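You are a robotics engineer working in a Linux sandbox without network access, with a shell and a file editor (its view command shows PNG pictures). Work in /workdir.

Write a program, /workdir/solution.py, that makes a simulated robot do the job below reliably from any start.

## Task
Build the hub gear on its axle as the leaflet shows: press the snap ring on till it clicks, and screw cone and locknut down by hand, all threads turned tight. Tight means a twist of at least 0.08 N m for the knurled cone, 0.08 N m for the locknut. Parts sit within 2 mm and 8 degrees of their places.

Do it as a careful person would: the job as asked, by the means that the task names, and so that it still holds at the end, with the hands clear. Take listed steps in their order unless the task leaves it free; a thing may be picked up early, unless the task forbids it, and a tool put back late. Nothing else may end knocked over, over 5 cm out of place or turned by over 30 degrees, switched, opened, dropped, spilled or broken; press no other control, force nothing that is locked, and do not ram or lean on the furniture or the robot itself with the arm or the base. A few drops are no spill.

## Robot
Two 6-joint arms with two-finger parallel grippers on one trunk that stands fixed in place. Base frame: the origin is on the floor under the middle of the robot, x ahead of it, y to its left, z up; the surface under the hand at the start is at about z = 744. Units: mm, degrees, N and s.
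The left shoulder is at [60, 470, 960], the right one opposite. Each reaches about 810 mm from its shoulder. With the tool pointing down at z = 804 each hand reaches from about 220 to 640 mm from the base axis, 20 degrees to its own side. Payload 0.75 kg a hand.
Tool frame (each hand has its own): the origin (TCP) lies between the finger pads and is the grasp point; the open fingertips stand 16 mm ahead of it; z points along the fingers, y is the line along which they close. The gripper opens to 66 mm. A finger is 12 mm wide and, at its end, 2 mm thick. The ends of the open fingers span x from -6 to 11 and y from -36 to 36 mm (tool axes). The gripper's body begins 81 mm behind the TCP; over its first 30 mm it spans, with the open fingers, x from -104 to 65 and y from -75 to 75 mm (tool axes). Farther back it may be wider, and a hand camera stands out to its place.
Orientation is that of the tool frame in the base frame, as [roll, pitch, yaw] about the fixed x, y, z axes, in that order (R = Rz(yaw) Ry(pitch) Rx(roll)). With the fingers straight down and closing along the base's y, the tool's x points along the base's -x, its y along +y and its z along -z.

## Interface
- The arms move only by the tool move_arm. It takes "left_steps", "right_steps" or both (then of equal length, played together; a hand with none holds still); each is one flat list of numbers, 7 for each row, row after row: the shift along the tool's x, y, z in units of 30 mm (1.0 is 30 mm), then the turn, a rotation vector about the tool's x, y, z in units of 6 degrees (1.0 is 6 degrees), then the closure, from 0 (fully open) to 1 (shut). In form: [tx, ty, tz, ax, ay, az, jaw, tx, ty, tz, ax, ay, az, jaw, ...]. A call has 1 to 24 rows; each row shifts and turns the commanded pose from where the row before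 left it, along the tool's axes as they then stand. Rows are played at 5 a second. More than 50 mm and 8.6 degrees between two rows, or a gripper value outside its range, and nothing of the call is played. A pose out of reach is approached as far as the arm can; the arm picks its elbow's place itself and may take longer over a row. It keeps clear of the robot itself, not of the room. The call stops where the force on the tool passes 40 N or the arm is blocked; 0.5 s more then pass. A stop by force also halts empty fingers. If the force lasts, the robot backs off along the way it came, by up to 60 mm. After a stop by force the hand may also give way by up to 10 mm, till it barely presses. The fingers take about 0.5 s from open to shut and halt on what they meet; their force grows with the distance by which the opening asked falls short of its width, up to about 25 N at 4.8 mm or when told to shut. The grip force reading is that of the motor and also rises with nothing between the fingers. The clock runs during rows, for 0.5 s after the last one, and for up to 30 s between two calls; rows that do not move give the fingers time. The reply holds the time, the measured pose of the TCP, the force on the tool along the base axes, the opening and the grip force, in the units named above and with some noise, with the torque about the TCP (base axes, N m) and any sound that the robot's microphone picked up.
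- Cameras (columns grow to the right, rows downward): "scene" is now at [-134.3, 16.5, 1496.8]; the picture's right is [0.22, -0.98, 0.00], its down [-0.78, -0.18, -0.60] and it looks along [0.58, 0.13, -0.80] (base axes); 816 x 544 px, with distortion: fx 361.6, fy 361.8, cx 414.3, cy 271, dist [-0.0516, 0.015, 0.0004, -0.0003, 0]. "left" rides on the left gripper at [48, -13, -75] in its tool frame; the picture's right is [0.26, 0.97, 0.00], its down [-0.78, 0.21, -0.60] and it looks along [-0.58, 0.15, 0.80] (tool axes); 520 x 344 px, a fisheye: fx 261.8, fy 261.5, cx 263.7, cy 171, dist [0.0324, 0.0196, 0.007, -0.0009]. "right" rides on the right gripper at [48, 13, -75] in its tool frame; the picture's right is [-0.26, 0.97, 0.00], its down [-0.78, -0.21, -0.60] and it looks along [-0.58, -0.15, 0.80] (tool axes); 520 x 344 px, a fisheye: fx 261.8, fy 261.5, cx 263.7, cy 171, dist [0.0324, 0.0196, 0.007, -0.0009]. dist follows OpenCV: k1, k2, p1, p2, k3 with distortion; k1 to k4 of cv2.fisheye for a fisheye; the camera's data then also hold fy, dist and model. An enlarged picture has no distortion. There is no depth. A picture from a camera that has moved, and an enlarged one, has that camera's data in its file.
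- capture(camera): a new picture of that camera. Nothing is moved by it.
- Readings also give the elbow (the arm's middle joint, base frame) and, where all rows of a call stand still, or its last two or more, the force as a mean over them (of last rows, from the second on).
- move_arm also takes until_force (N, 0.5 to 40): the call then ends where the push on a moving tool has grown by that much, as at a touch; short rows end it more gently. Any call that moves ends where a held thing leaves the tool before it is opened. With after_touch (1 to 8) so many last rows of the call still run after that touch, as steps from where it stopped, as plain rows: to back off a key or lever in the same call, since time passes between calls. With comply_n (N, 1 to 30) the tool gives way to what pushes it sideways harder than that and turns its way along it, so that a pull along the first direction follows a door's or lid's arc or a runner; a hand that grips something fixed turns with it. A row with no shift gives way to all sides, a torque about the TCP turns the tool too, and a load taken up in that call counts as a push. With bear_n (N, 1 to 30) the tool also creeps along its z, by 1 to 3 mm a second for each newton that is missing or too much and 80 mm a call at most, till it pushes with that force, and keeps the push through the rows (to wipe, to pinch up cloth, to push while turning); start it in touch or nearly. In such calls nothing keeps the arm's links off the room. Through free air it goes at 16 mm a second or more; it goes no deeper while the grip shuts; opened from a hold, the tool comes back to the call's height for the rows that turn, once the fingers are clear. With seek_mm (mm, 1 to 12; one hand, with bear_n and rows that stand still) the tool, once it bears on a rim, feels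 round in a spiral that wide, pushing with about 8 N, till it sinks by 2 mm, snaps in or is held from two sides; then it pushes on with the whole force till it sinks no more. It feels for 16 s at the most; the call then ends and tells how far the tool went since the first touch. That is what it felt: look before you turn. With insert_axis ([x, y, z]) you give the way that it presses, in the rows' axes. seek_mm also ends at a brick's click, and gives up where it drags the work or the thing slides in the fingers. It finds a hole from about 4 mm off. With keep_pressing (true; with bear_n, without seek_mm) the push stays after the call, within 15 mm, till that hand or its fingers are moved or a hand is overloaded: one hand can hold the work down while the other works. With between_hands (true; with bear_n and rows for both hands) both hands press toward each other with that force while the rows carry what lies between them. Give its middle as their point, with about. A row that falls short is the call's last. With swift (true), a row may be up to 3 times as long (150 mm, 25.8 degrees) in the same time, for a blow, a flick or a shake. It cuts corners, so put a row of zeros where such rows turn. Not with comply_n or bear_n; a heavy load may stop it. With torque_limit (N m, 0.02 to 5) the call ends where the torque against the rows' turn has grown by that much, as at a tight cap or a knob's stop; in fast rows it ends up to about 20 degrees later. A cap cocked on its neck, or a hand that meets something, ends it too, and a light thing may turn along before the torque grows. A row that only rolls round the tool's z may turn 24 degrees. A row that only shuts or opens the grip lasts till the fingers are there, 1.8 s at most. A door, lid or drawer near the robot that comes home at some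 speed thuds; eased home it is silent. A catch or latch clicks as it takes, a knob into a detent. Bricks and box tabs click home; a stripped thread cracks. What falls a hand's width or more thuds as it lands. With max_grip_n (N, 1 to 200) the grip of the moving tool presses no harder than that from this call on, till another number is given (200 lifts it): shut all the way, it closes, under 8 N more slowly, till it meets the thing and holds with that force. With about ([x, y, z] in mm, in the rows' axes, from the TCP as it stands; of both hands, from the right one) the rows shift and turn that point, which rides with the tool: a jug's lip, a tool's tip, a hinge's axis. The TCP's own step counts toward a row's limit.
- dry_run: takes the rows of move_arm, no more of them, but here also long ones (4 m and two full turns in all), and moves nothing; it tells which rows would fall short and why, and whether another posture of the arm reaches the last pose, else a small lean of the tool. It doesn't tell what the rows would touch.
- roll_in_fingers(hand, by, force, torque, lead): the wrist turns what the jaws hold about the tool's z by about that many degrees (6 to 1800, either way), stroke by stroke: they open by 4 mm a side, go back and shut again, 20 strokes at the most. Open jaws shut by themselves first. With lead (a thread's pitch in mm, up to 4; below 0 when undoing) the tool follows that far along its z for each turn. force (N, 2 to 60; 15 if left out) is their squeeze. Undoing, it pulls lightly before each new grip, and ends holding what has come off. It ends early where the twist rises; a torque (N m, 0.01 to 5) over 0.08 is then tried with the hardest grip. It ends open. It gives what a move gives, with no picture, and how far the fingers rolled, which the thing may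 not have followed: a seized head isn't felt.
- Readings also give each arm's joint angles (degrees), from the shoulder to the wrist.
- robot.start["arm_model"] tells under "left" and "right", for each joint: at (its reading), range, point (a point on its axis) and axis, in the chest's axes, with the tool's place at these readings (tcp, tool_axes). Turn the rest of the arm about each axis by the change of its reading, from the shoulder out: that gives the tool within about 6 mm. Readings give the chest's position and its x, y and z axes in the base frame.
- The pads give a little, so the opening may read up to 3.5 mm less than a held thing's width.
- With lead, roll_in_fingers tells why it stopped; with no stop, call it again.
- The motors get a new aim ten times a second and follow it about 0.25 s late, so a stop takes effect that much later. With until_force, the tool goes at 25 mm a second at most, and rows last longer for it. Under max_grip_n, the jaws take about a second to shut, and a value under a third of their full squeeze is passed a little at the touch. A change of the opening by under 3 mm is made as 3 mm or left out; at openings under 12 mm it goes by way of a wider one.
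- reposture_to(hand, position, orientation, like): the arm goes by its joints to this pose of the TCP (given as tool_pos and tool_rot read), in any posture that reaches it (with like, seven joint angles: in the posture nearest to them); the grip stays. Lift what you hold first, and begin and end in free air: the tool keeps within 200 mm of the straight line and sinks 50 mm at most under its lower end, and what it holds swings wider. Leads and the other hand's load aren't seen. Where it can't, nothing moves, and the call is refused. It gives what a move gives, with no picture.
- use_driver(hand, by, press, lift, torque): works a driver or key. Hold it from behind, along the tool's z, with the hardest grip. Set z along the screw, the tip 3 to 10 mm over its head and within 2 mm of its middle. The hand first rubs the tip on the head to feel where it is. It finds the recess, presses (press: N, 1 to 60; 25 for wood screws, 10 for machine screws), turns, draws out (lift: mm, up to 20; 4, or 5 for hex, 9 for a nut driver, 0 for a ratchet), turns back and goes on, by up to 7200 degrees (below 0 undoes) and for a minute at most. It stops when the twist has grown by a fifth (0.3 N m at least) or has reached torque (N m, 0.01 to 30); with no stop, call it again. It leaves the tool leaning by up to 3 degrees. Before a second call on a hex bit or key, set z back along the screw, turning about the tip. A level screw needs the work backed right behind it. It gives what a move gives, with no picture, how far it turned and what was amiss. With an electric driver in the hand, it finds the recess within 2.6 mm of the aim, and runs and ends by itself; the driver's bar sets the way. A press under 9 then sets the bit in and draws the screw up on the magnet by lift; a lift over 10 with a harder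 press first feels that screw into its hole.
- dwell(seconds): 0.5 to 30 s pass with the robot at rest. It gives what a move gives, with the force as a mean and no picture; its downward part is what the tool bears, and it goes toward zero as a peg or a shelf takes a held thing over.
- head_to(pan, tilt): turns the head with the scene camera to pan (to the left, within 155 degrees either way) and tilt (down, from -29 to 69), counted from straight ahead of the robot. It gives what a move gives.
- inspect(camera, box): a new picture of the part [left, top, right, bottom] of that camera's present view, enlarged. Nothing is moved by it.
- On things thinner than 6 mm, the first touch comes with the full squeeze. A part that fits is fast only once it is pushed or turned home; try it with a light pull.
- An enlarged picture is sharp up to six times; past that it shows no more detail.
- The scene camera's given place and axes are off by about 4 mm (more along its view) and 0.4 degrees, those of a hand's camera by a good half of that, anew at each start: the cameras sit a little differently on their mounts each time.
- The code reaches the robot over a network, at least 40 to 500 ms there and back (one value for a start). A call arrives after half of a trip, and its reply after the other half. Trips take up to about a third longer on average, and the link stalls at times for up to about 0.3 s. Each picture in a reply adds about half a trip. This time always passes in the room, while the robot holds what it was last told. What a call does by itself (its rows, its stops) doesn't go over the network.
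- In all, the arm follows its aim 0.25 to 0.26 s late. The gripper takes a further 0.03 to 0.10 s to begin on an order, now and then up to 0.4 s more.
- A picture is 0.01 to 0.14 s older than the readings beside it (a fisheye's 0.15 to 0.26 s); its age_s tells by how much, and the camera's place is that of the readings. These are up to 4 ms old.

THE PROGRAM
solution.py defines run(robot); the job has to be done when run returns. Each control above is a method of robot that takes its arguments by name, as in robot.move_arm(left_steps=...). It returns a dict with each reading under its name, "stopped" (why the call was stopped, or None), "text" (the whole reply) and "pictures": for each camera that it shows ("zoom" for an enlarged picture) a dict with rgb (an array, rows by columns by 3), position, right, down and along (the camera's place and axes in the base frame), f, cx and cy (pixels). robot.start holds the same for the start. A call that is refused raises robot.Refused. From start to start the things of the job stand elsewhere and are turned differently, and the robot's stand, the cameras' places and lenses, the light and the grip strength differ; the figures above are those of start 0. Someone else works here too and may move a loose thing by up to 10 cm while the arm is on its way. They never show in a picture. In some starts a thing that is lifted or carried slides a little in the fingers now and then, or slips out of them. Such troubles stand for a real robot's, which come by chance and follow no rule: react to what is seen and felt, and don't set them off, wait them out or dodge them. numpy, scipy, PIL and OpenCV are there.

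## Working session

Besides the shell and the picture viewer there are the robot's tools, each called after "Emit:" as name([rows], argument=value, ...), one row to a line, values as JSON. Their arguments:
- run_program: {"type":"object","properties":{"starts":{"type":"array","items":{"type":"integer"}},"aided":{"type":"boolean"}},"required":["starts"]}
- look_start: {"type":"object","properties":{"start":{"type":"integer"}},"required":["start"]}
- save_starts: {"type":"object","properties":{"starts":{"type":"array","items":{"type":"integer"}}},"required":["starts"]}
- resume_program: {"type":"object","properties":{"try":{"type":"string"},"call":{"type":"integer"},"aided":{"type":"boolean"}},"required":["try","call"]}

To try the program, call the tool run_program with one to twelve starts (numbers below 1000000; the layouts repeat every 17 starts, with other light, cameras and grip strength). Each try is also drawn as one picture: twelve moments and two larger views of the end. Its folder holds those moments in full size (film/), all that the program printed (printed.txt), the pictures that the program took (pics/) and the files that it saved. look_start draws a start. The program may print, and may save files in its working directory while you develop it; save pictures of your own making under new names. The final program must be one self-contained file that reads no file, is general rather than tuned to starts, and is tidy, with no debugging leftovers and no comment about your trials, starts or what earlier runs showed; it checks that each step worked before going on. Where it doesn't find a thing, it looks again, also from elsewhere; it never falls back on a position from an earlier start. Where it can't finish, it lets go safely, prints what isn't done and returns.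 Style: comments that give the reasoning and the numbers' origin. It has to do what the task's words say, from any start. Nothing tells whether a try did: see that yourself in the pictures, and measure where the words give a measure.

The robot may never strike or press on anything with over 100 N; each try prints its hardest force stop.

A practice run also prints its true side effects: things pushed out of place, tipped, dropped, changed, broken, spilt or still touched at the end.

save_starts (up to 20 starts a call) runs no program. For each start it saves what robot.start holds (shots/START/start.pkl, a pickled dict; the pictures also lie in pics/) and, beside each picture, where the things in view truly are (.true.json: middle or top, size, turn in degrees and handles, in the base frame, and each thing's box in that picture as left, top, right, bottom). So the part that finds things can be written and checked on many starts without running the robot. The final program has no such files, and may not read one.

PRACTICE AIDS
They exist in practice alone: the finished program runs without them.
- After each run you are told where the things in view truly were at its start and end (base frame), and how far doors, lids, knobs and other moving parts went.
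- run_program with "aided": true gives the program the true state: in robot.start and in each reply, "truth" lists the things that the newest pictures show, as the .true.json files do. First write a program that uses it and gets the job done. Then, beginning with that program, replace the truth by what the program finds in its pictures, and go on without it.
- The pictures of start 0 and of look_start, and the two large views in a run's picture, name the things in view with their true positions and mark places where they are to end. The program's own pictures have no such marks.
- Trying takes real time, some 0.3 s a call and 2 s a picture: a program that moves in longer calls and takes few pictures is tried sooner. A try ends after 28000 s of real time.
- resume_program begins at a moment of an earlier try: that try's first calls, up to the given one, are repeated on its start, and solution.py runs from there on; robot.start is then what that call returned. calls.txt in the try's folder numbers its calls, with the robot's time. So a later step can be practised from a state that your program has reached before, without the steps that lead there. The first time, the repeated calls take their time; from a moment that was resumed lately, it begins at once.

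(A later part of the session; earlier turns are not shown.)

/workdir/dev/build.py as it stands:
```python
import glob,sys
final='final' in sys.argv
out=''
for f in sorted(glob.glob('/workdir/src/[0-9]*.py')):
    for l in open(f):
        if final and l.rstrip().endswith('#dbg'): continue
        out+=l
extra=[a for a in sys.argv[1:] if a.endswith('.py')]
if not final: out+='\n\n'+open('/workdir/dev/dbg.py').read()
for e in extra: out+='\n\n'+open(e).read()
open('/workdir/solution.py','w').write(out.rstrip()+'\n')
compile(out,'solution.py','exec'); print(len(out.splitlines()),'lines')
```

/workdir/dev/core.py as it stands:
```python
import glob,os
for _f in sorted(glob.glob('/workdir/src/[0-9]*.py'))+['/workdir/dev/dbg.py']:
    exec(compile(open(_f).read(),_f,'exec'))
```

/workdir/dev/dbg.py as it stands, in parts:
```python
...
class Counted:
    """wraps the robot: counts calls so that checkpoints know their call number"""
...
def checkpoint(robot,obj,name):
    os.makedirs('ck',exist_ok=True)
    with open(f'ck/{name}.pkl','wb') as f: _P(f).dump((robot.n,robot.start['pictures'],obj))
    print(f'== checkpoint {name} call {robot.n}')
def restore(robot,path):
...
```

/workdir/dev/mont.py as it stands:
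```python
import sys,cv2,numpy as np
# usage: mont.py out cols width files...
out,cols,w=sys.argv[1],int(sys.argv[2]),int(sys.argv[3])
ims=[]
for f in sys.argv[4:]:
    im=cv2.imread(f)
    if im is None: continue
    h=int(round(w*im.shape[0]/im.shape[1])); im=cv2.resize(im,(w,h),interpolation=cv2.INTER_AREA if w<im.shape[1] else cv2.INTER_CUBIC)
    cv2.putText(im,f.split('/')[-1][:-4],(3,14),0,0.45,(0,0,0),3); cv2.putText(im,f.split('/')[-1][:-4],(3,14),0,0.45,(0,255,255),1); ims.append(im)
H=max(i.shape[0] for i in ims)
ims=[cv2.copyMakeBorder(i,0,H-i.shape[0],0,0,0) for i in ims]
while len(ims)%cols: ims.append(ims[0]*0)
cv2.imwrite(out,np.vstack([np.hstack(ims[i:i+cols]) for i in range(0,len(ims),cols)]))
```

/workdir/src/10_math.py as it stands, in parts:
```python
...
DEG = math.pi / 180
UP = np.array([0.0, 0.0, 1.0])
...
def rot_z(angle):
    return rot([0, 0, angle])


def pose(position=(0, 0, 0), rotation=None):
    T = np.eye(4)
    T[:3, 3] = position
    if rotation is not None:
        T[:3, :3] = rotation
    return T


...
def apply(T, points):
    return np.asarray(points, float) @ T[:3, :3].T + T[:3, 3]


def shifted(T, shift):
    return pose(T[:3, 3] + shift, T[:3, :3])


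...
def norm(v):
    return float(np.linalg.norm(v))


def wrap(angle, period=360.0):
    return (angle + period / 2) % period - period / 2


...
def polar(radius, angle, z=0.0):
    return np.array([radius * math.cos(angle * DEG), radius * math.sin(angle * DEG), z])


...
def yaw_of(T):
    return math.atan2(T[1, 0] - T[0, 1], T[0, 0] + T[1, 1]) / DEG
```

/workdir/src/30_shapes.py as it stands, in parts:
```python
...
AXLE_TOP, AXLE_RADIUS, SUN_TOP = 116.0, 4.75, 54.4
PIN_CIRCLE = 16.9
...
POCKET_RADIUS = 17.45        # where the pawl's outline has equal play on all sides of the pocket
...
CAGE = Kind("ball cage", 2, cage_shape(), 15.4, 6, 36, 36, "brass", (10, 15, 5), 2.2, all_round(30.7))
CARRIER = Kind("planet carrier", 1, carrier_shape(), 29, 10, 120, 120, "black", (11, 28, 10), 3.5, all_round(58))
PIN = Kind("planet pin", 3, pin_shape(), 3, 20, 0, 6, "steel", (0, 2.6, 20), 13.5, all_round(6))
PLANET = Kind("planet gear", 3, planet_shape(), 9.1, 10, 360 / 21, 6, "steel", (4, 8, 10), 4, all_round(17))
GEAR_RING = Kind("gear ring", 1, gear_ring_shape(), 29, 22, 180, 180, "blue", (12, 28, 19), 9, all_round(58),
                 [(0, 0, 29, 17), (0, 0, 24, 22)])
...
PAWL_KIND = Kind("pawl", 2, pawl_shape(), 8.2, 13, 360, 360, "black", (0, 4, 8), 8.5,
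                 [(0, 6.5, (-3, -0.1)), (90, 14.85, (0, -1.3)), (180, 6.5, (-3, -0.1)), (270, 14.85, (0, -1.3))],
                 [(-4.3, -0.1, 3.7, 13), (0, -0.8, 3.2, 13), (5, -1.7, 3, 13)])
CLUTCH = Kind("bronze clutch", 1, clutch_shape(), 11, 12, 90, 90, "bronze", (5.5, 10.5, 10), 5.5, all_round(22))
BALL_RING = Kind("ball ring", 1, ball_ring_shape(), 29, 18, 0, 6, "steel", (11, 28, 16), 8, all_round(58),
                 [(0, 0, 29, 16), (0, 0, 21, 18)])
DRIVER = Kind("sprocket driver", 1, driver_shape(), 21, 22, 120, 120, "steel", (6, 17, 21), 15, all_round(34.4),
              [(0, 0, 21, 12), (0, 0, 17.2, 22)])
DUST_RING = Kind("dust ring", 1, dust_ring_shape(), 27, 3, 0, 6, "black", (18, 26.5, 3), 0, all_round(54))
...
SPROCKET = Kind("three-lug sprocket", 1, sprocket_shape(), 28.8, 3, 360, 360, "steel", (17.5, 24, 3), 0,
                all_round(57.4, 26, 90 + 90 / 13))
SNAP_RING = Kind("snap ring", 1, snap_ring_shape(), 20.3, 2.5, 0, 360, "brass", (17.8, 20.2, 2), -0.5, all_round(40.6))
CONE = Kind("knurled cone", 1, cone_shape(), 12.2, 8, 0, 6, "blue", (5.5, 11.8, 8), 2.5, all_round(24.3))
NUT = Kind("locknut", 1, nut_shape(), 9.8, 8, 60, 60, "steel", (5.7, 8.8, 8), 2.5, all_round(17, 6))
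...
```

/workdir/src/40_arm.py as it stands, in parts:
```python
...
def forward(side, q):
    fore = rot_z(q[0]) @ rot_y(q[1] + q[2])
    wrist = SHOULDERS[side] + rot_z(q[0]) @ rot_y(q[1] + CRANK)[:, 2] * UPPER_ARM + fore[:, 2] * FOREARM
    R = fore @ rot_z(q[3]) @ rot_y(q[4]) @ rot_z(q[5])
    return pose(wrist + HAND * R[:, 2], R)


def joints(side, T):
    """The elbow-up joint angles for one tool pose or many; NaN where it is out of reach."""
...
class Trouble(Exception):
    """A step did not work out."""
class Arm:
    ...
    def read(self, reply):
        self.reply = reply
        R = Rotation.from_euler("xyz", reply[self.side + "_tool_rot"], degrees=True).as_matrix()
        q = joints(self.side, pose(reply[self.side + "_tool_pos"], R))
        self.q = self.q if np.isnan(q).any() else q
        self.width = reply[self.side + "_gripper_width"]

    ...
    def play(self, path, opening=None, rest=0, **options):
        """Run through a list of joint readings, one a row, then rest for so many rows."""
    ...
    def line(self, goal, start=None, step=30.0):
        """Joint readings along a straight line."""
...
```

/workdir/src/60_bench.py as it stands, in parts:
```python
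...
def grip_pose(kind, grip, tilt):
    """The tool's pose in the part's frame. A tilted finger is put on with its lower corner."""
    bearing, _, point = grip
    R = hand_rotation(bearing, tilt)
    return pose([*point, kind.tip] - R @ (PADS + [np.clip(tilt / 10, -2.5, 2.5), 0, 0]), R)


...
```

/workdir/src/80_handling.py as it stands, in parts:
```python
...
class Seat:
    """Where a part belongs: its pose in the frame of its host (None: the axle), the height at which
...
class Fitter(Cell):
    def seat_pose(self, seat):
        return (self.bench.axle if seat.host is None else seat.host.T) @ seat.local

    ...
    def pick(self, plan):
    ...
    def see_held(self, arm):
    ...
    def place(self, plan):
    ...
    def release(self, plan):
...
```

View /workdir/m0.png

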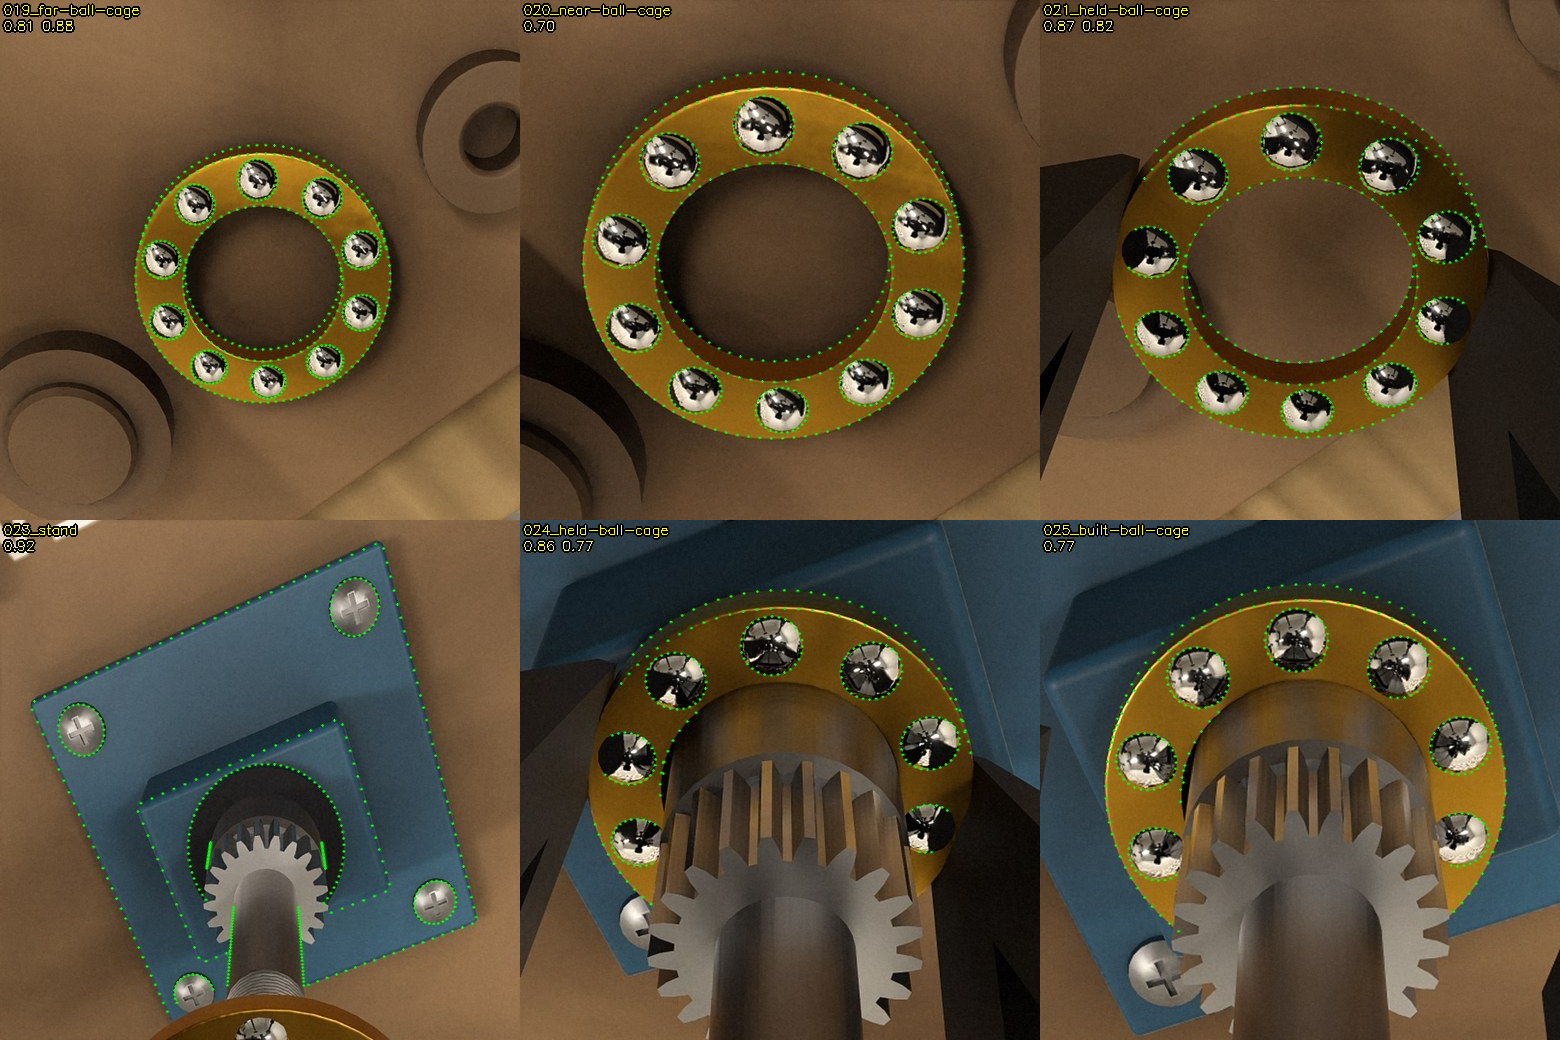

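```bash
cd /workdir; cat > dev/seq.py <<'E'
def seats(job,kind):
    built={p.kind:p for p in job.bench.parts if p.built}
    def on_axle(z,drop=2): return [Seat(kind,None,pose([0,0,z],rot_z(-90)),AXLE_TOP-z,drop)]
    if kind is CAGE: return on_axle(77 if CARRIER in built else 29,4)
    if kind is PIN: S=[Seat(kind,built[CARRIER],pose(polar(PIN_CIRCLE,90+120*k,2)),8,4) for k in range(3)]
    elif kind is PLANET: S=[Seat(kind,built[CARRIER],pose(polar(PIN_CIRCLE,90+120*k,10)),12,4) for k in range(3)]
    elif kind is PAWL_KIND: S=[Seat(kind,built[GEAR_RING],pose(rotation=rot_z(a))@pose([0,POCKET_RADIUS,15]),7,2) for a in (0,180)]
    elif kind is SPROCKET: return [Seat(kind,built[DRIVER],pose([0,0,15],rot_z(wrap(-90-yaw_of(built[DRIVER].T)+60,360)//120*120)),7,2)]
    elif kind in (DUST_RING,SNAP_RING): return [Seat(kind,None,pose([0,0,87 if kind is DUST_RING else 96],rot_z(-90)),10 if kind is DUST_RING else 4,2)]
    else: return on_axle({CARRIER:35,GEAR_RING:45,CLUTCH:62,BALL_RING:62,DRIVER:75,CONE:115,NUT:115}[kind])
    return [s for s in S if not any(p.built and p.kind is kind and norm((p.T[:3,3]-job.seat_pose(s)[:3,3])[:2])<5 for p in job.bench.parts)]
def best(job,kind):
    plans=[job.plan(p,s) for p in job.bench.parts if p.kind is kind and not p.built for s in seats(job,kind)]
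    print([round(float(p.cost),1) for p in plans])
    return min(plans,key=lambda p:p.cost)
def do(robot,job,kind,name):
    t0=time.time()
    plan=job.pick(best(job,kind)); checkpoint(robot,(job,plan),name+'_held')
    short=job.place(plan)
    if short>4: 
        job.see_held(plan.arm); raise Trouble('short')
    job.release(plan); checkpoint(robot,job,name); print('t',time.time()-t0)
E
cat > dev/x6.py <<'E'
def run(robot):
    robot=Counted(robot); job=restore(robot,'/workdir/runs/015_start0/ck/cage.pkl')
    for k,n in ((CARRIER,'carrier'),(PIN,'pin1'),(PIN,'pin2'),(PIN,'pin3')): do(robot,job,k,n)
E
python3 dev/build.py dev/seq.py dev/x6.py
```

```text
1586 lines
```

Emit:
resume_program(try="015_start0", call=86)

```text
start 0: the program crashed; ended at 248 s after 94 calls; force stops 0; side effects: planet pin is still touched; picture: runs/016_start0/film.png
truly, at the start (base frame, mm): ball cage middle [253.0, 239.0, 747.0], turned -91.0 degrees; ball cage middle [238.0, 179.0, 747.0], turned -112.0 degrees; planet carrier middle [360.0, 188.0, 753.0], turned -90.0 degrees; planet pin middle [277.0, -48.0, 754.0], turned -105.0 degrees; planet gear middle [222.0, 102.0, 753.0], turned -90.0 degrees; planet pin middle [360.0, -78.0, 754.0], turned -37.0 degrees; planet gear middle [238.0, 68.0, 749.0], turned -84.0 degrees; planet pin middle [361.0, 133.0, 754.0], turned 157.0 degrees; planet gear middle [236.0, -52.0, 749.0], turned -104.0 degrees; gear ring middle [452.0, 230.0, 755.0], turned -98.0 degrees; pawl middle [327.0, 36.0, 750.0], turned 143.0 degrees; pawl middle [331.0, -78.0, 750.0], turned -73.0 degrees; bronze clutch middle [286.0, 95.0, 752.0], turned -105.0 degrees; ball ring middle [477.0, 79.0, 753.0], turned -89.0 degrees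; sprocket driver middle [369.0, -22.0, 755.0], turned -86.0 degrees; dust ring middle [442.0, -95.0, 753.0], turned -90.0 degrees
truly, at the end (base frame, mm): ball cage middle [382.0, 70.0, 776.0], turned -161.0 degrees; ball cage middle [238.0, 179.0, 747.0], turned -112.0 degrees; planet carrier middle [382.0, 70.0, 784.0], turned 151.0 degrees; planet pin middle [374.0, 84.0, 798.0], turned -76.0 degrees; planet gear middle [222.0, 102.0, 753.0], turned -90.0 degrees; planet pin middle [360.0, -78.0, 754.0], turned -37.0 degrees; planet gear middle [238.0, 68.0, 749.0], turned -84.0 degrees; planet pin middle [373.0, 51.0, 799.0], turned -42.0 degrees; planet gear middle [236.0, -52.0, 749.0], turned -104.0 degrees; gear ring middle [452.0, 230.0, 755.0], turned -98.0 degrees; pawl middle [327.0, 36.0, 750.0], turned 143.0 degrees; pawl middle [331.0, -78.0, 750.0], turned -73.0 degrees; bronze clutch middle [286.0, 95.0, 752.0], turned -105.0 degrees; ball ring middle [477.0, 79.0, 753.0], turned -89.0 degrees; sprocket driver middle [369.0, -22.0, 755.0], turned -86.0 degrees; dust ring middle [442.0, -95.0, 753.0], turned -90.0 degrees
1 0.72 4.  ]
== checkpoint pin1_held call 143
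    held [ 3.14 -2.15  1.46 -0.17  0.89  0.01] 0.67 0.75 w 4.7 [0.04 0.21 0.95 0.48 0.2  4.  ]
    stand [-0.21  0.03 -0.14  0.05  0.   -0.06] 0.51 102
    built planet carrier [-0.67  0.26  0.03  0.08 -0.13  0.01] 0.92 [0.04 0.04 0.1  0.26 0.25 0.11]
[[10.2  6.8  4.5  2.5  0.5]
 [-0.1  1.   0.7  0.3  0.3]
 [ 0.9 -0.6  0.   0.1  0.1]
 [ 0.3  1.8  1.   1.2  3.1]]
    mouth: short 3.6
    held [ 0.8   1.12  0.14 -0.58 -0.13 -0.09] 0.51 0.46 w 4.7 [0.04 0.22 0.92 0.38 0.19 4.  ]
    at release [  0.59   0.15   7.62  -0.7    0.01 -89.76] z 43.88926183426179
    built planet pin [-0.24  1.55  1.45 -2.48  0.46 -0.02] 0.37 [0.03 0.14 0.73 0.41 0.28 4.96]
    after [  0.35   1.7    9.06  -3.01  -1.57 -89.76] z 45.33454541547633
== checkpoint pin1 call 157
t 22.864527702331543
[4.6, 4.4, 4.4, 4.1]
  pick planet pin left cost 4.1 b 270 tilt 20 turn 120 lift 4.0 score 0.84 [278.91 -49.08 746.18] 0
    near [ 0.32  0.28  0.16 -0.03 -0.01 -0.  ] 0.58 [0.03 0.12 0.18 0.17 0.1  6.  ]
[[10.2  6.8  4.5  2.5  0.5 -0. ]
 [-0.4  0.2  0.3 -0.1  0.1 -0.6]
 [ 0.1  0.2  0.4  0.9  0.5  0.3]
 [-0.1  1.2  0.1 -1.2  0.9 -0.3]]
    shut: short -0.3 width 4.7 of 6 25.4 [-0.2  -0.03 -0.4  -0.03  0.01  0.24]
    held [-0.11  0.38 -0.22 -0.94 -0.61  0.32] 0.88 0.76 w 4.7 [0.08 0.39 0.5  0.48 0.61 4.  ]
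== checkpoint pin2_held call 170
    held [-0.05  0.01  0.16 -0.17  0.16  0.07] 0.91 0.76 w 4.7 [0.26 0.31 0.54 0.51 0.67 4.  ]
    stand [ 0.47 -0.58  0.03 -0.01  0.    0.1 ] 0.96 148
    built planet carrier [ 0.23  0.46 -0.19 -0.16  0.08 -0.11] 0.95 [0.05 0.06 0.1  0.15 0.15 0.15]
[[10.7  7.1  4.8  2.8  0.8]
 [-0.4 -0.   0.1  0.4  0.8]
 [ 0.5  0.3  0.3 -0.1 -0. ]
 [ 0.1 -0.4  0.3  2.   3.8]]
    mouth: short 4.6
    held [ 0.15 -0.23 -0.14  0.8   0.51 -0.31] 0.91 0.80 w 4.7 [0.25 0.3  0.52 0.53 0.58 3.99]
Traceback (most recent call last):
  File "solution.py", line 1586, in run
    for k,n in ((CARRIER,'carrier'),(PIN,'pin1'),(PIN,'pin2'),(PIN,'pin3')): do(robot,job,k,n)
                                                                             ~~^^^^^^^^^^^^^^^
  File "solution.py", line 1580, in do
    job.see_held(plan.arm); raise Trouble('short')
                            ^^^^^^^^^^^^^^^^^^^^^^
<run_path>.Trouble: short
```

```bash
cd /workdir; head -48 runs/016_start0/printed.txt; ls runs/016_start0/dbg | tr '\n' ' '; tail -2 runs/016_start0/calls.txt; python3 dev/mont.py m0.png 5 330 runs/016_start0/dbg/*.jpg
```

```text
[1.5]
  pick planet carrier left cost 1.5 b 42 tilt 2 turn 0 lift 0.0 score 0.91 [362.36 188.4  749.23] 1
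    near [-0.09 -0.01  0.22  0.07 -0.02 -0.01] 0.92 [0.02 0.03 0.06 0.12 0.15 0.09]
[[10.2  6.8  4.5  2.5  0.5 -0. ]
 [-1.3 -1.1 -0.7  1.6  0.5  1. ]
 [ 1.6  1.4 -0.2 -0.4 -0.7  0.3]
 [-0.9 -0.3 -0.8  0.2  0.   0.6]]
    shut: short 0.6 width 57.7 of 58 24.7 [ 0.28  1.23  0.29  0.06 -0.07  0.23]
    held [-0.72  0.29  0.26 -0.33 -0.15 -0.09] 0.96 0.94 w 57.7 [0.03 0.04 0.06 0.13 0.16 0.11]
== checkpoint carrier_held call 100
    held [0.06 0.01 0.05 0.02 0.01 0.03] 0.96 0.93 w 57.7 [0.04 0.03 0.06 0.16 0.14 0.11]
    stand [ 0.    0.07  0.23 -0.    0.01  0.26] 0.81 112
[[10.5  7.   4.7  2.7  0.7 -0. ]
 [ 0.6  0.5  0.5  0.5  0.4  0.3]
 [ 0.1  0.2  0.2  0.3  0.4  0.4]
 [-0.3 -0.4  0.  -0.2 -0.3  0.2]]
    mouth: short 0.2
[[69.2 61.2 53.2 45.2 37.2 29.2 21.2 14.1  9.4  6.3  4.2  2.2  0.2 -1.8 -3.8 -4. ]
 [-0.9 -1.1  0.6  0.3 -0.5 -1.2  0.8 -0.3  0.1  0.8  0.8  0.7  0.8  0.8  0.8  0.9]
 [-0.7 -0.2  0.3  0.7 -1.   0.   1.1  0.1  0.  -0.2 -0.1 -0.2 -0.1 -0.1 -0.2 -0.2]
 [-0.   0.9 -0.8 -0.1  0.   0.1 -0.1 -0.7  0.1  0.8  1.3  0.7  0.8  1.4  2.8  2.9]]
    seat: short -1.1
    held [ 0.03 -0.02 -0.    0.02  0.26  0.  ] 0.94 0.92 w 57.7 [0.04 0.03 0.07 0.17 0.14 0.11]
    at release [ 0.29 -0.46 -0.73 -0.09  0.19  0.64] z 34.27130677933542
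    built planet carrier [-0.18 -0.16  0.07  0.55  0.27  0.02] 0.91 [0.04 0.03 0.07 0.18 0.16 0.1 ]
    after [ 0.11 -0.62 -0.66  0.46  0.45  0.67] z 34.33709322961454
== checkpoint carrier call 129
t 20.02414083480835
[3.9, 4.1, 3.5, 4.5, 4.5, 4.1, 4.0, 4.2, 3.6]
  pick planet pin left cost 3.5 b 60 tilt -10 turn 270 lift 0.0 score 0.60 [363.46 132.71 746.18] 0
    near [ 0.06 -0.03 -0.32 -0.15 -0.01 -0.  ] 0.73 [0.03 0.08 0.32 0.14 0.11 6.  ]
[[10.5  7.   4.7  2.7  0.7 -0. ]
 [-0.1  0.2  0.3 -0.1 -0.3 -0.4]
 [-0.7 -0.6 -0.1  0.1  0.3  0.4]
 [-0.4  0.6  0.1 -0.1  0.   0.4]]
    shut: short 0.4 width 4.7 of 6 25.6 [-1.09  0.37 -0.18 -0.12 -0.02 -0.37]
    held [-0.03 -0.02 -0.03  0.77  0.19  0.16] 1.00 0.71 w 4.7 [0.07 0.3  0.96 0.61 0.72 4.  ]
== checkpoint pin1_held call 143
    held [ 3.14 -2.15  1.46 -0.17  0.89  0.01] 0.67 0.75 w 4.7 [0.04 0.21 0.95 0.48 0.2  4.  ]
    stand [-0.21  0.03 -0.14  0.05  0.   -0.06] 0.51 102
    built planet carrier [-0.67  0.26  0.03  0.08 -0.13  0.01] 0.92 [0.04 0.04 0.1  0.26 0.25 0.11]
[[10.2  6.8  4.5  2.5  0.5]
 [-0.1  1.   0.7  0.3  0.3]
 [ 0.9 -0.6  0.   0.1  0.1]
 [ 0.3  1.8  1.   1.2  3.1]]
    mouth: short 3.6
    held [ 0.8   1.12  0.14 -0.58 -0.13 -0.09] 0.51 0.46 w 4.7 [0.04 0.22 0.92 0.38 0.19 4.  ]
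    at release [  0.59   0.15   7.62  -0.7    0.01 -89.76] z 43.88926183426179
001_far-planet-carrier.jpg 002_near-planet-carrier.jpg 003_held-planet-carrier.jpg 004_held-planet-carrier.jpg 005_stand.jpg 006_held-planet-carrier.jpg 007_built-planet-carrier.jpg 008_far-planet-pin.jpg 009_near-planet-pin.jpg 010_held-planet-pin.jpg 011_held-planet-pin.jpg 012_stand.jpg 013_built-planet-carrier.jpg 014_held-planet-pin.jpg 015_built-planet-pin.jpg 016_far-planet-pin.jpg 017_near-planet-pin.jpg 018_held-planet-pin.jpg 019_held-planet-pin.jpg 020_stand.jpg 021_built-planet-carrier.jpg 022_held-planet-pin.jpg 179 247.9 s move_arm
180 248.0 s inspect
```

View /workdir/m0.png

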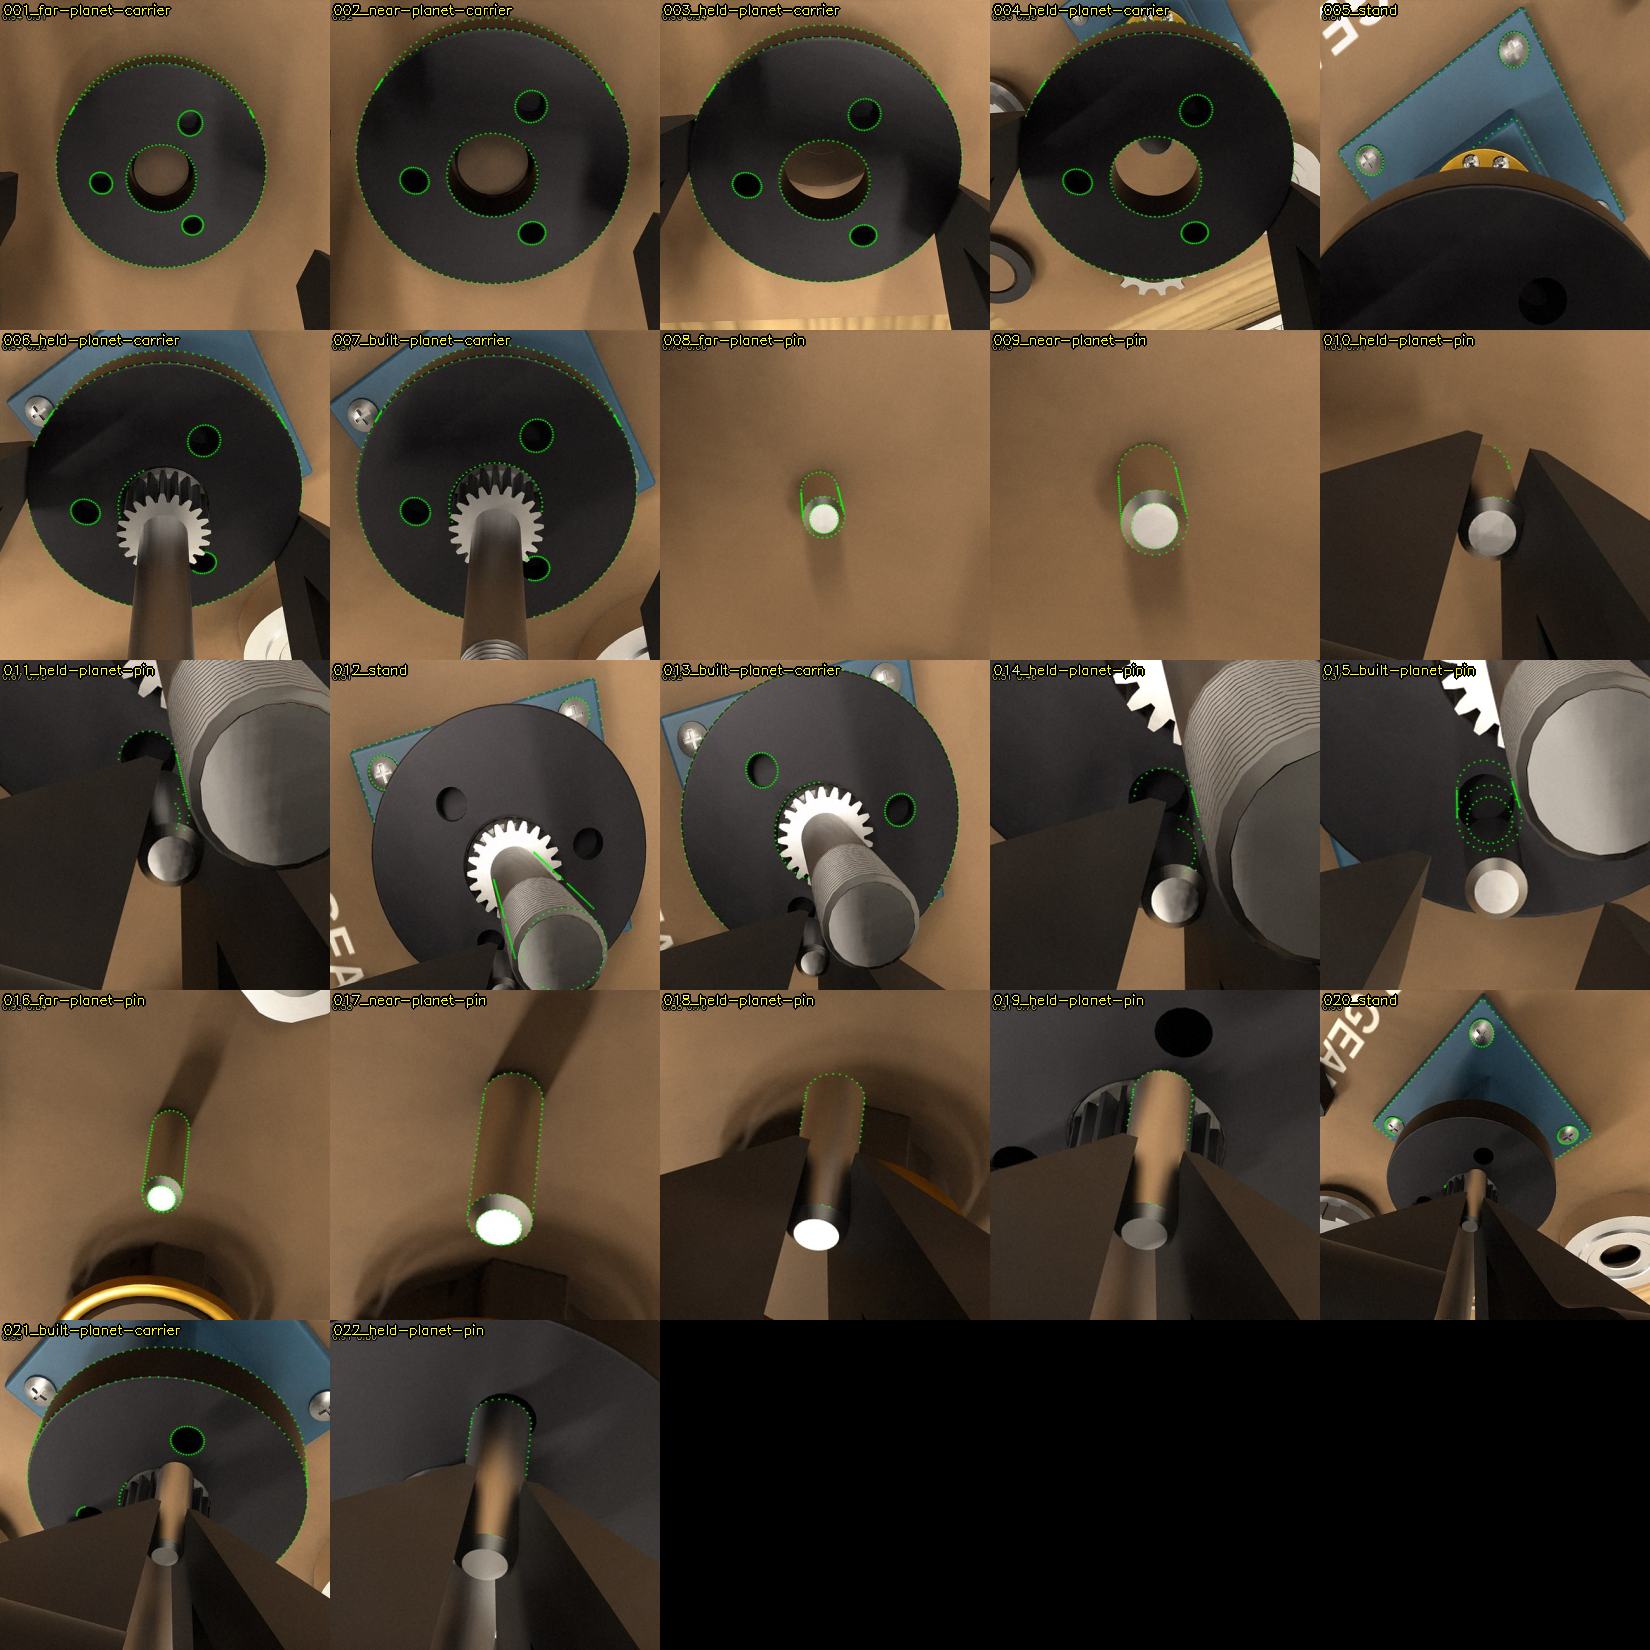

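```bash
cd /workdir; ls runs/016_start0/film; python3 -c "
import cv2
im=cv2.imread('runs/016_start0/film.png'); print(im.shape)"; tail -12 runs/016_start0/calls.txt
```

```text
00_0s.png
01_21s.png
02_34s.png
03_54s.png
04_74s.png
05_90s.png
06_117s.png
07_131s.png
08_159s.png
09_191s.png
10_215s.png
11_248s.png
(1000, 1280, 3)
169 239.7 s move_arm
170 239.7 s inspect
171 243.6 s move_arm
172 243.7 s inspect
173 243.8 s inspect
174 244.0 s inspect
175 244.8 s move_arm
176 245.6 s move_arm
177 246.4 s move_arm
178 247.2 s move_arm
179 247.9 s move_arm
180 248.0 s inspect
```

View /workdir/runs/016_start0/film.png

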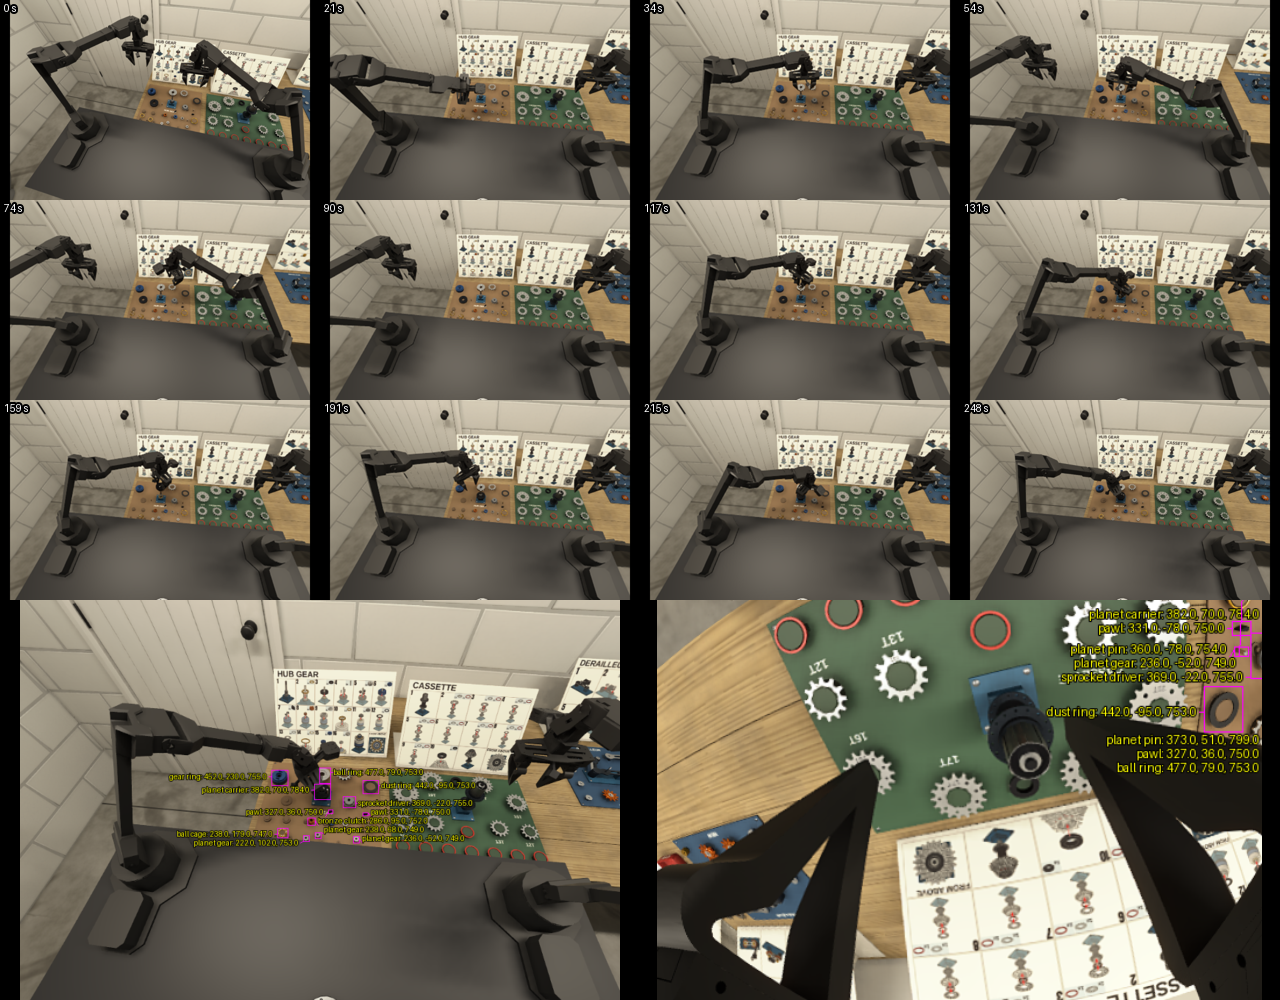

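```bash
cd /workdir; cat > dev/x6.py <<'E'
def run(robot):
    robot=Counted(robot); job,plan=restore(robot,'/workdir/runs/016_start0/ck/pin2_held.pkl')
    arm=plan.arm
    job.place(plan)
    T=arm.wanted; p=arm.held[:3,3]; z0=job.bench.axle[2,3]
    for k in range(10):
        arm.play(arm.line(shifted(T,-2*(k+1)*UP)),rest=2)
        print(k,apply(arm.tool,p)-job.seat_pose(plan.seat)[:3,3],(apply(arm.tool,p)-apply(arm.wanted,p)),arm.reply['left_mean force'],arm.q-arm.want,arm.reply['text'][-100:] if 'click' in arm.reply['text'] else '')
    job.see_held(arm)
    print(arm.reply['text'])
E
python3 dev/build.py dev/seq.py dev/x6.py
```

```text
1593 lines
```

Emit:
resume_program(try="016_start0", call=170)

```text
start 0: the program crashed; ended at 260 s after 20 calls; force stops 0; side effects: planet pin is still touched; picture: runs/017_start0/film.png
truly, at the start (base frame, mm): ball cage middle [253.0, 239.0, 747.0], turned -91.0 degrees; ball cage middle [238.0, 179.0, 747.0], turned -112.0 degrees; planet carrier middle [360.0, 188.0, 753.0], turned -90.0 degrees; planet pin middle [277.0, -48.0, 754.0], turned -105.0 degrees; planet gear middle [222.0, 102.0, 753.0], turned -90.0 degrees; planet pin middle [360.0, -78.0, 754.0], turned -37.0 degrees; planet gear middle [238.0, 68.0, 749.0], turned -84.0 degrees; planet pin middle [361.0, 133.0, 754.0], turned 157.0 degrees; planet gear middle [236.0, -52.0, 749.0], turned -104.0 degrees; gear ring middle [452.0, 230.0, 755.0], turned -98.0 degrees; pawl middle [327.0, 36.0, 750.0], turned 143.0 degrees; pawl middle [331.0, -78.0, 750.0], turned -73.0 degrees; bronze clutch middle [286.0, 95.0, 752.0], turned -105.0 degrees; ball ring middle [477.0, 79.0, 753.0], turned -89.0 degrees; sprocket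 driver middle [369.0, -22.0, 755.0], turned -86.0 degrees; dust ring middle [442.0, -95.0, 753.0], turned -90.0 degrees
truly, at the end (base frame, mm): ball cage middle [382.0, 70.0, 776.0], turned -161.0 degrees; ball cage middle [238.0, 179.0, 747.0], turned -112.0 degrees; planet carrier middle [382.0, 70.0, 784.0], turned 151.0 degrees; planet pin middle [374.0, 84.0, 792.0], turned -79.0 degrees; planet gear middle [222.0, 102.0, 753.0], turned -90.0 degrees; planet pin middle [360.0, -78.0, 754.0], turned -37.0 degrees; planet gear middle [238.0, 68.0, 749.0], turned -84.0 degrees; planet pin middle [373.0, 51.0, 799.0], turned -23.0 degrees; planet gear middle [236.0, -52.0, 749.0], turned -104.0 degrees; gear ring middle [452.0, 230.0, 755.0], turned -98.0 degrees; pawl middle [327.0, 36.0, 750.0], turned 143.0 degrees; pawl middle [331.0, -78.0, 750.0], turned -73.0 degrees; bronze clutch middle [286.0, 95.0, 752.0], turned -105.0 degrees; ball ring middle [477.0, 79.0, 753.0], turned -89.0 degrees; sprocket driver middle [369.0, -22.0, 755.0], turned -86.0 degrees; dust ring middle [442.0, -95.0, 753.0], turned -90.0 degrees
    held [-1.17 -0.03 -0.36 -0.1   0.22  0.04] 0.93 0.85 w 4.7 [0.28 0.34 0.55 1.56 1.4  4.  ]
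    stand [-0.12 -0.21  0.88  0.02 -0.03 -0.14] 0.74 114
    built planet carrier [ 0.87  0.17 -0.78 -0.2   0.04  0.14] 0.93 [0.05 0.06 0.11 0.15 0.16 0.15]
[[11.1  7.4  4.9  2.9  0.9]
 [-0.4  0.2 -0.1  0.8  1. ]
 [ 0.6  0.6  0.5 -0.1 -0.4]
 [-0.4 -0.5 -0.1  1.3  3.2]]
    mouth: short 4.1
0 [0.29 0.08 4.48] [0.57 1.01 0.18] [0.43, -0.48, 1.88] [ 0.09  0.03 -0.17  0.22  0.4   0.01] 
1 [ 0.24 -0.16  3.29] [0.51 0.77 0.99] [0.24, -0.61, 2.69] [ 0.09 -0.09 -0.13  0.14  0.38  0.17] 
2 [ 0.34 -0.26  3.19] [0.61 0.67 2.89] [-0.82, 1.4, 5.79] [ 0.09 -0.29 -0.22  0.21  0.67  0.09] 
3 [ 0.6  -0.53  3.01] [0.87 0.39 4.71] [-1.81, 2.43, 9.08] [ 0.1  -0.54 -0.15  0.18  0.65  0.  ] 
4 [ 1.03 -0.97  3.02] [ 1.31 -0.04  6.72] [-3.24, 3.9, 11.32] [ 0.11 -0.73 -0.26  0.19  0.85 -0.01] 
5 [ 1.5  -1.45  2.53] [ 1.77 -0.52  8.23] [-4.28, 5.12, 13.84] [ 0.12 -0.9  -0.26  0.17  0.82 -0.09] 
6 [ 1.81 -1.9   1.15] [ 2.08 -0.97  8.85] [-3.8, 5.18, 14.42] [ 0.1  -0.99 -0.19  0.19  0.62 -0.05] 
7 [ 1.84 -1.94  0.96] [ 2.12 -1.01 10.66] [-4.44, 6.09, 17.37] [ 0.11 -1.24 -0.13  0.18  0.72 -0.04] 
8 [ 2.25 -1.84  0.16] [ 2.53 -0.91 11.86] [-5.44, 8.12, 19.9] [ 0.15 -1.36 -0.2   0.21  0.92 -0.04] 
9 [ 2.26 -1.84  0.06] [ 2.53 -0.91 13.76] [-7.48, 9.94, 22.24] [ 0.15 -1.6  -0.23  0.28  1.18 -0.12] 
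    held [ 0.  0.  0. -0. -0. -0.] 0.00 0.00 w 4.7 [100. 100. 100. 100. 100. 100.]
Traceback (most recent call last):
  File "solution.py", line 1592, in run
    job.see_held(arm)
    ~~~~~~~~~~~~^^^^^
  File "solution.py", line 1426, in see_held
    raise Trouble(f"the {kind.name} is not in the hand")
<run_path>.Trouble: the planet pin is not in the hand
```

```bash
cd /workdir; cat > dev/off.py <<'E'
exec(open('/workdir/dev/core.py').read())
class _R: start={}; Refused=Exception
def load_ck(p): return restore(Counted(_R()),p)
E
cat > dev/b7.py <<'E'
exec(open('/workdir/dev/off.py').read())
job,plan=load_ck('runs/016_start0/ck/pin2_held.pkl'); arm=plan.arm
T=job.seat_pose(plan.seat)@pose([0,0,3],rot_z(plan.turn))@grip_pose(PIN,plan.grip,plan.tilt)
q=joints('left',T); p=apply(arm.held,[0,0,2]); print(q)
J=np.stack([(apply(forward('left',q+.01*e),p)-apply(T,p))/.01/DEG/1000 for e in np.eye(6)],1)
F=np.array([[0.24,-0.61,2.69],[-0.82,1.4,5.79],[-1.81,2.43,9.08],[-3.24,3.9,11.32],[-4.28,5.12,13.84],[-3.8,5.18,14.42],[-4.44,6.09,17.37],[-5.44,8.12,19.9],[-7.48,9.94,22.24]])
D=np.array([[.09,-.09,-.13,.14,.38,.17],[.09,-.29,-.22,.21,.67,.09],[.1,-.54,-.15,.18,.65,0],[.11,-.73,-.26,.19,.85,-.01],[.12,-.9,-.26,.17,.82,-.09],[.1,-.99,-.19,.19,.62,-.05],[.11,-1.24,-.13,.18,.72,-.04],[.15,-1.36,-.2,.21,.92,-.04],[.15,-1.6,-.23,.28,1.18,-.12]])
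tau=F@J; print(tau)
for j in range(6): print(j,1/np.polyfit(tau[:,j],D[:,j]*DEG,1)[0])
K=np.array([43,265,227,10,37,10.]); print(J@np.diag(1/K)@J.T*1000)
E
python3 dev/b7.py
```

```text
[-49.52  29.29  99.55  -5.95  32.17  14.06]
[[-0.1  -1.45 -1.06 -0.05 -0.3  -0.  ]
 [ 0.12 -2.61 -1.09 -0.   -0.04  0.  ]
 [ 0.07 -4.01 -1.5  -0.03  0.06 -0.  ]
 [-0.02 -4.77 -1.34 -0.05  0.36 -0.01]
 [-0.04 -5.75 -1.45 -0.06  0.54 -0.01]
 [ 0.17 -6.09 -1.73 -0.02  0.44 -0.01]
 [ 0.21 -7.37 -2.17 -0.02  0.48 -0.01]
 [ 0.46 -8.25 -2.04  0.04  0.78 -0.01]
 [ 0.25 -8.95 -1.65 -0.01  1.22 -0.01]]
0 636.7459348149764
1 289.7498028602658
2 -2069.9877996448167
3 85.73134003947293
4 126.6044262954054
5 2.9782236007905243
[[ 5.32  2.6   0.75]
 [ 2.6   4.18 -0.99]
 [ 0.75 -0.99  1.45]]
```

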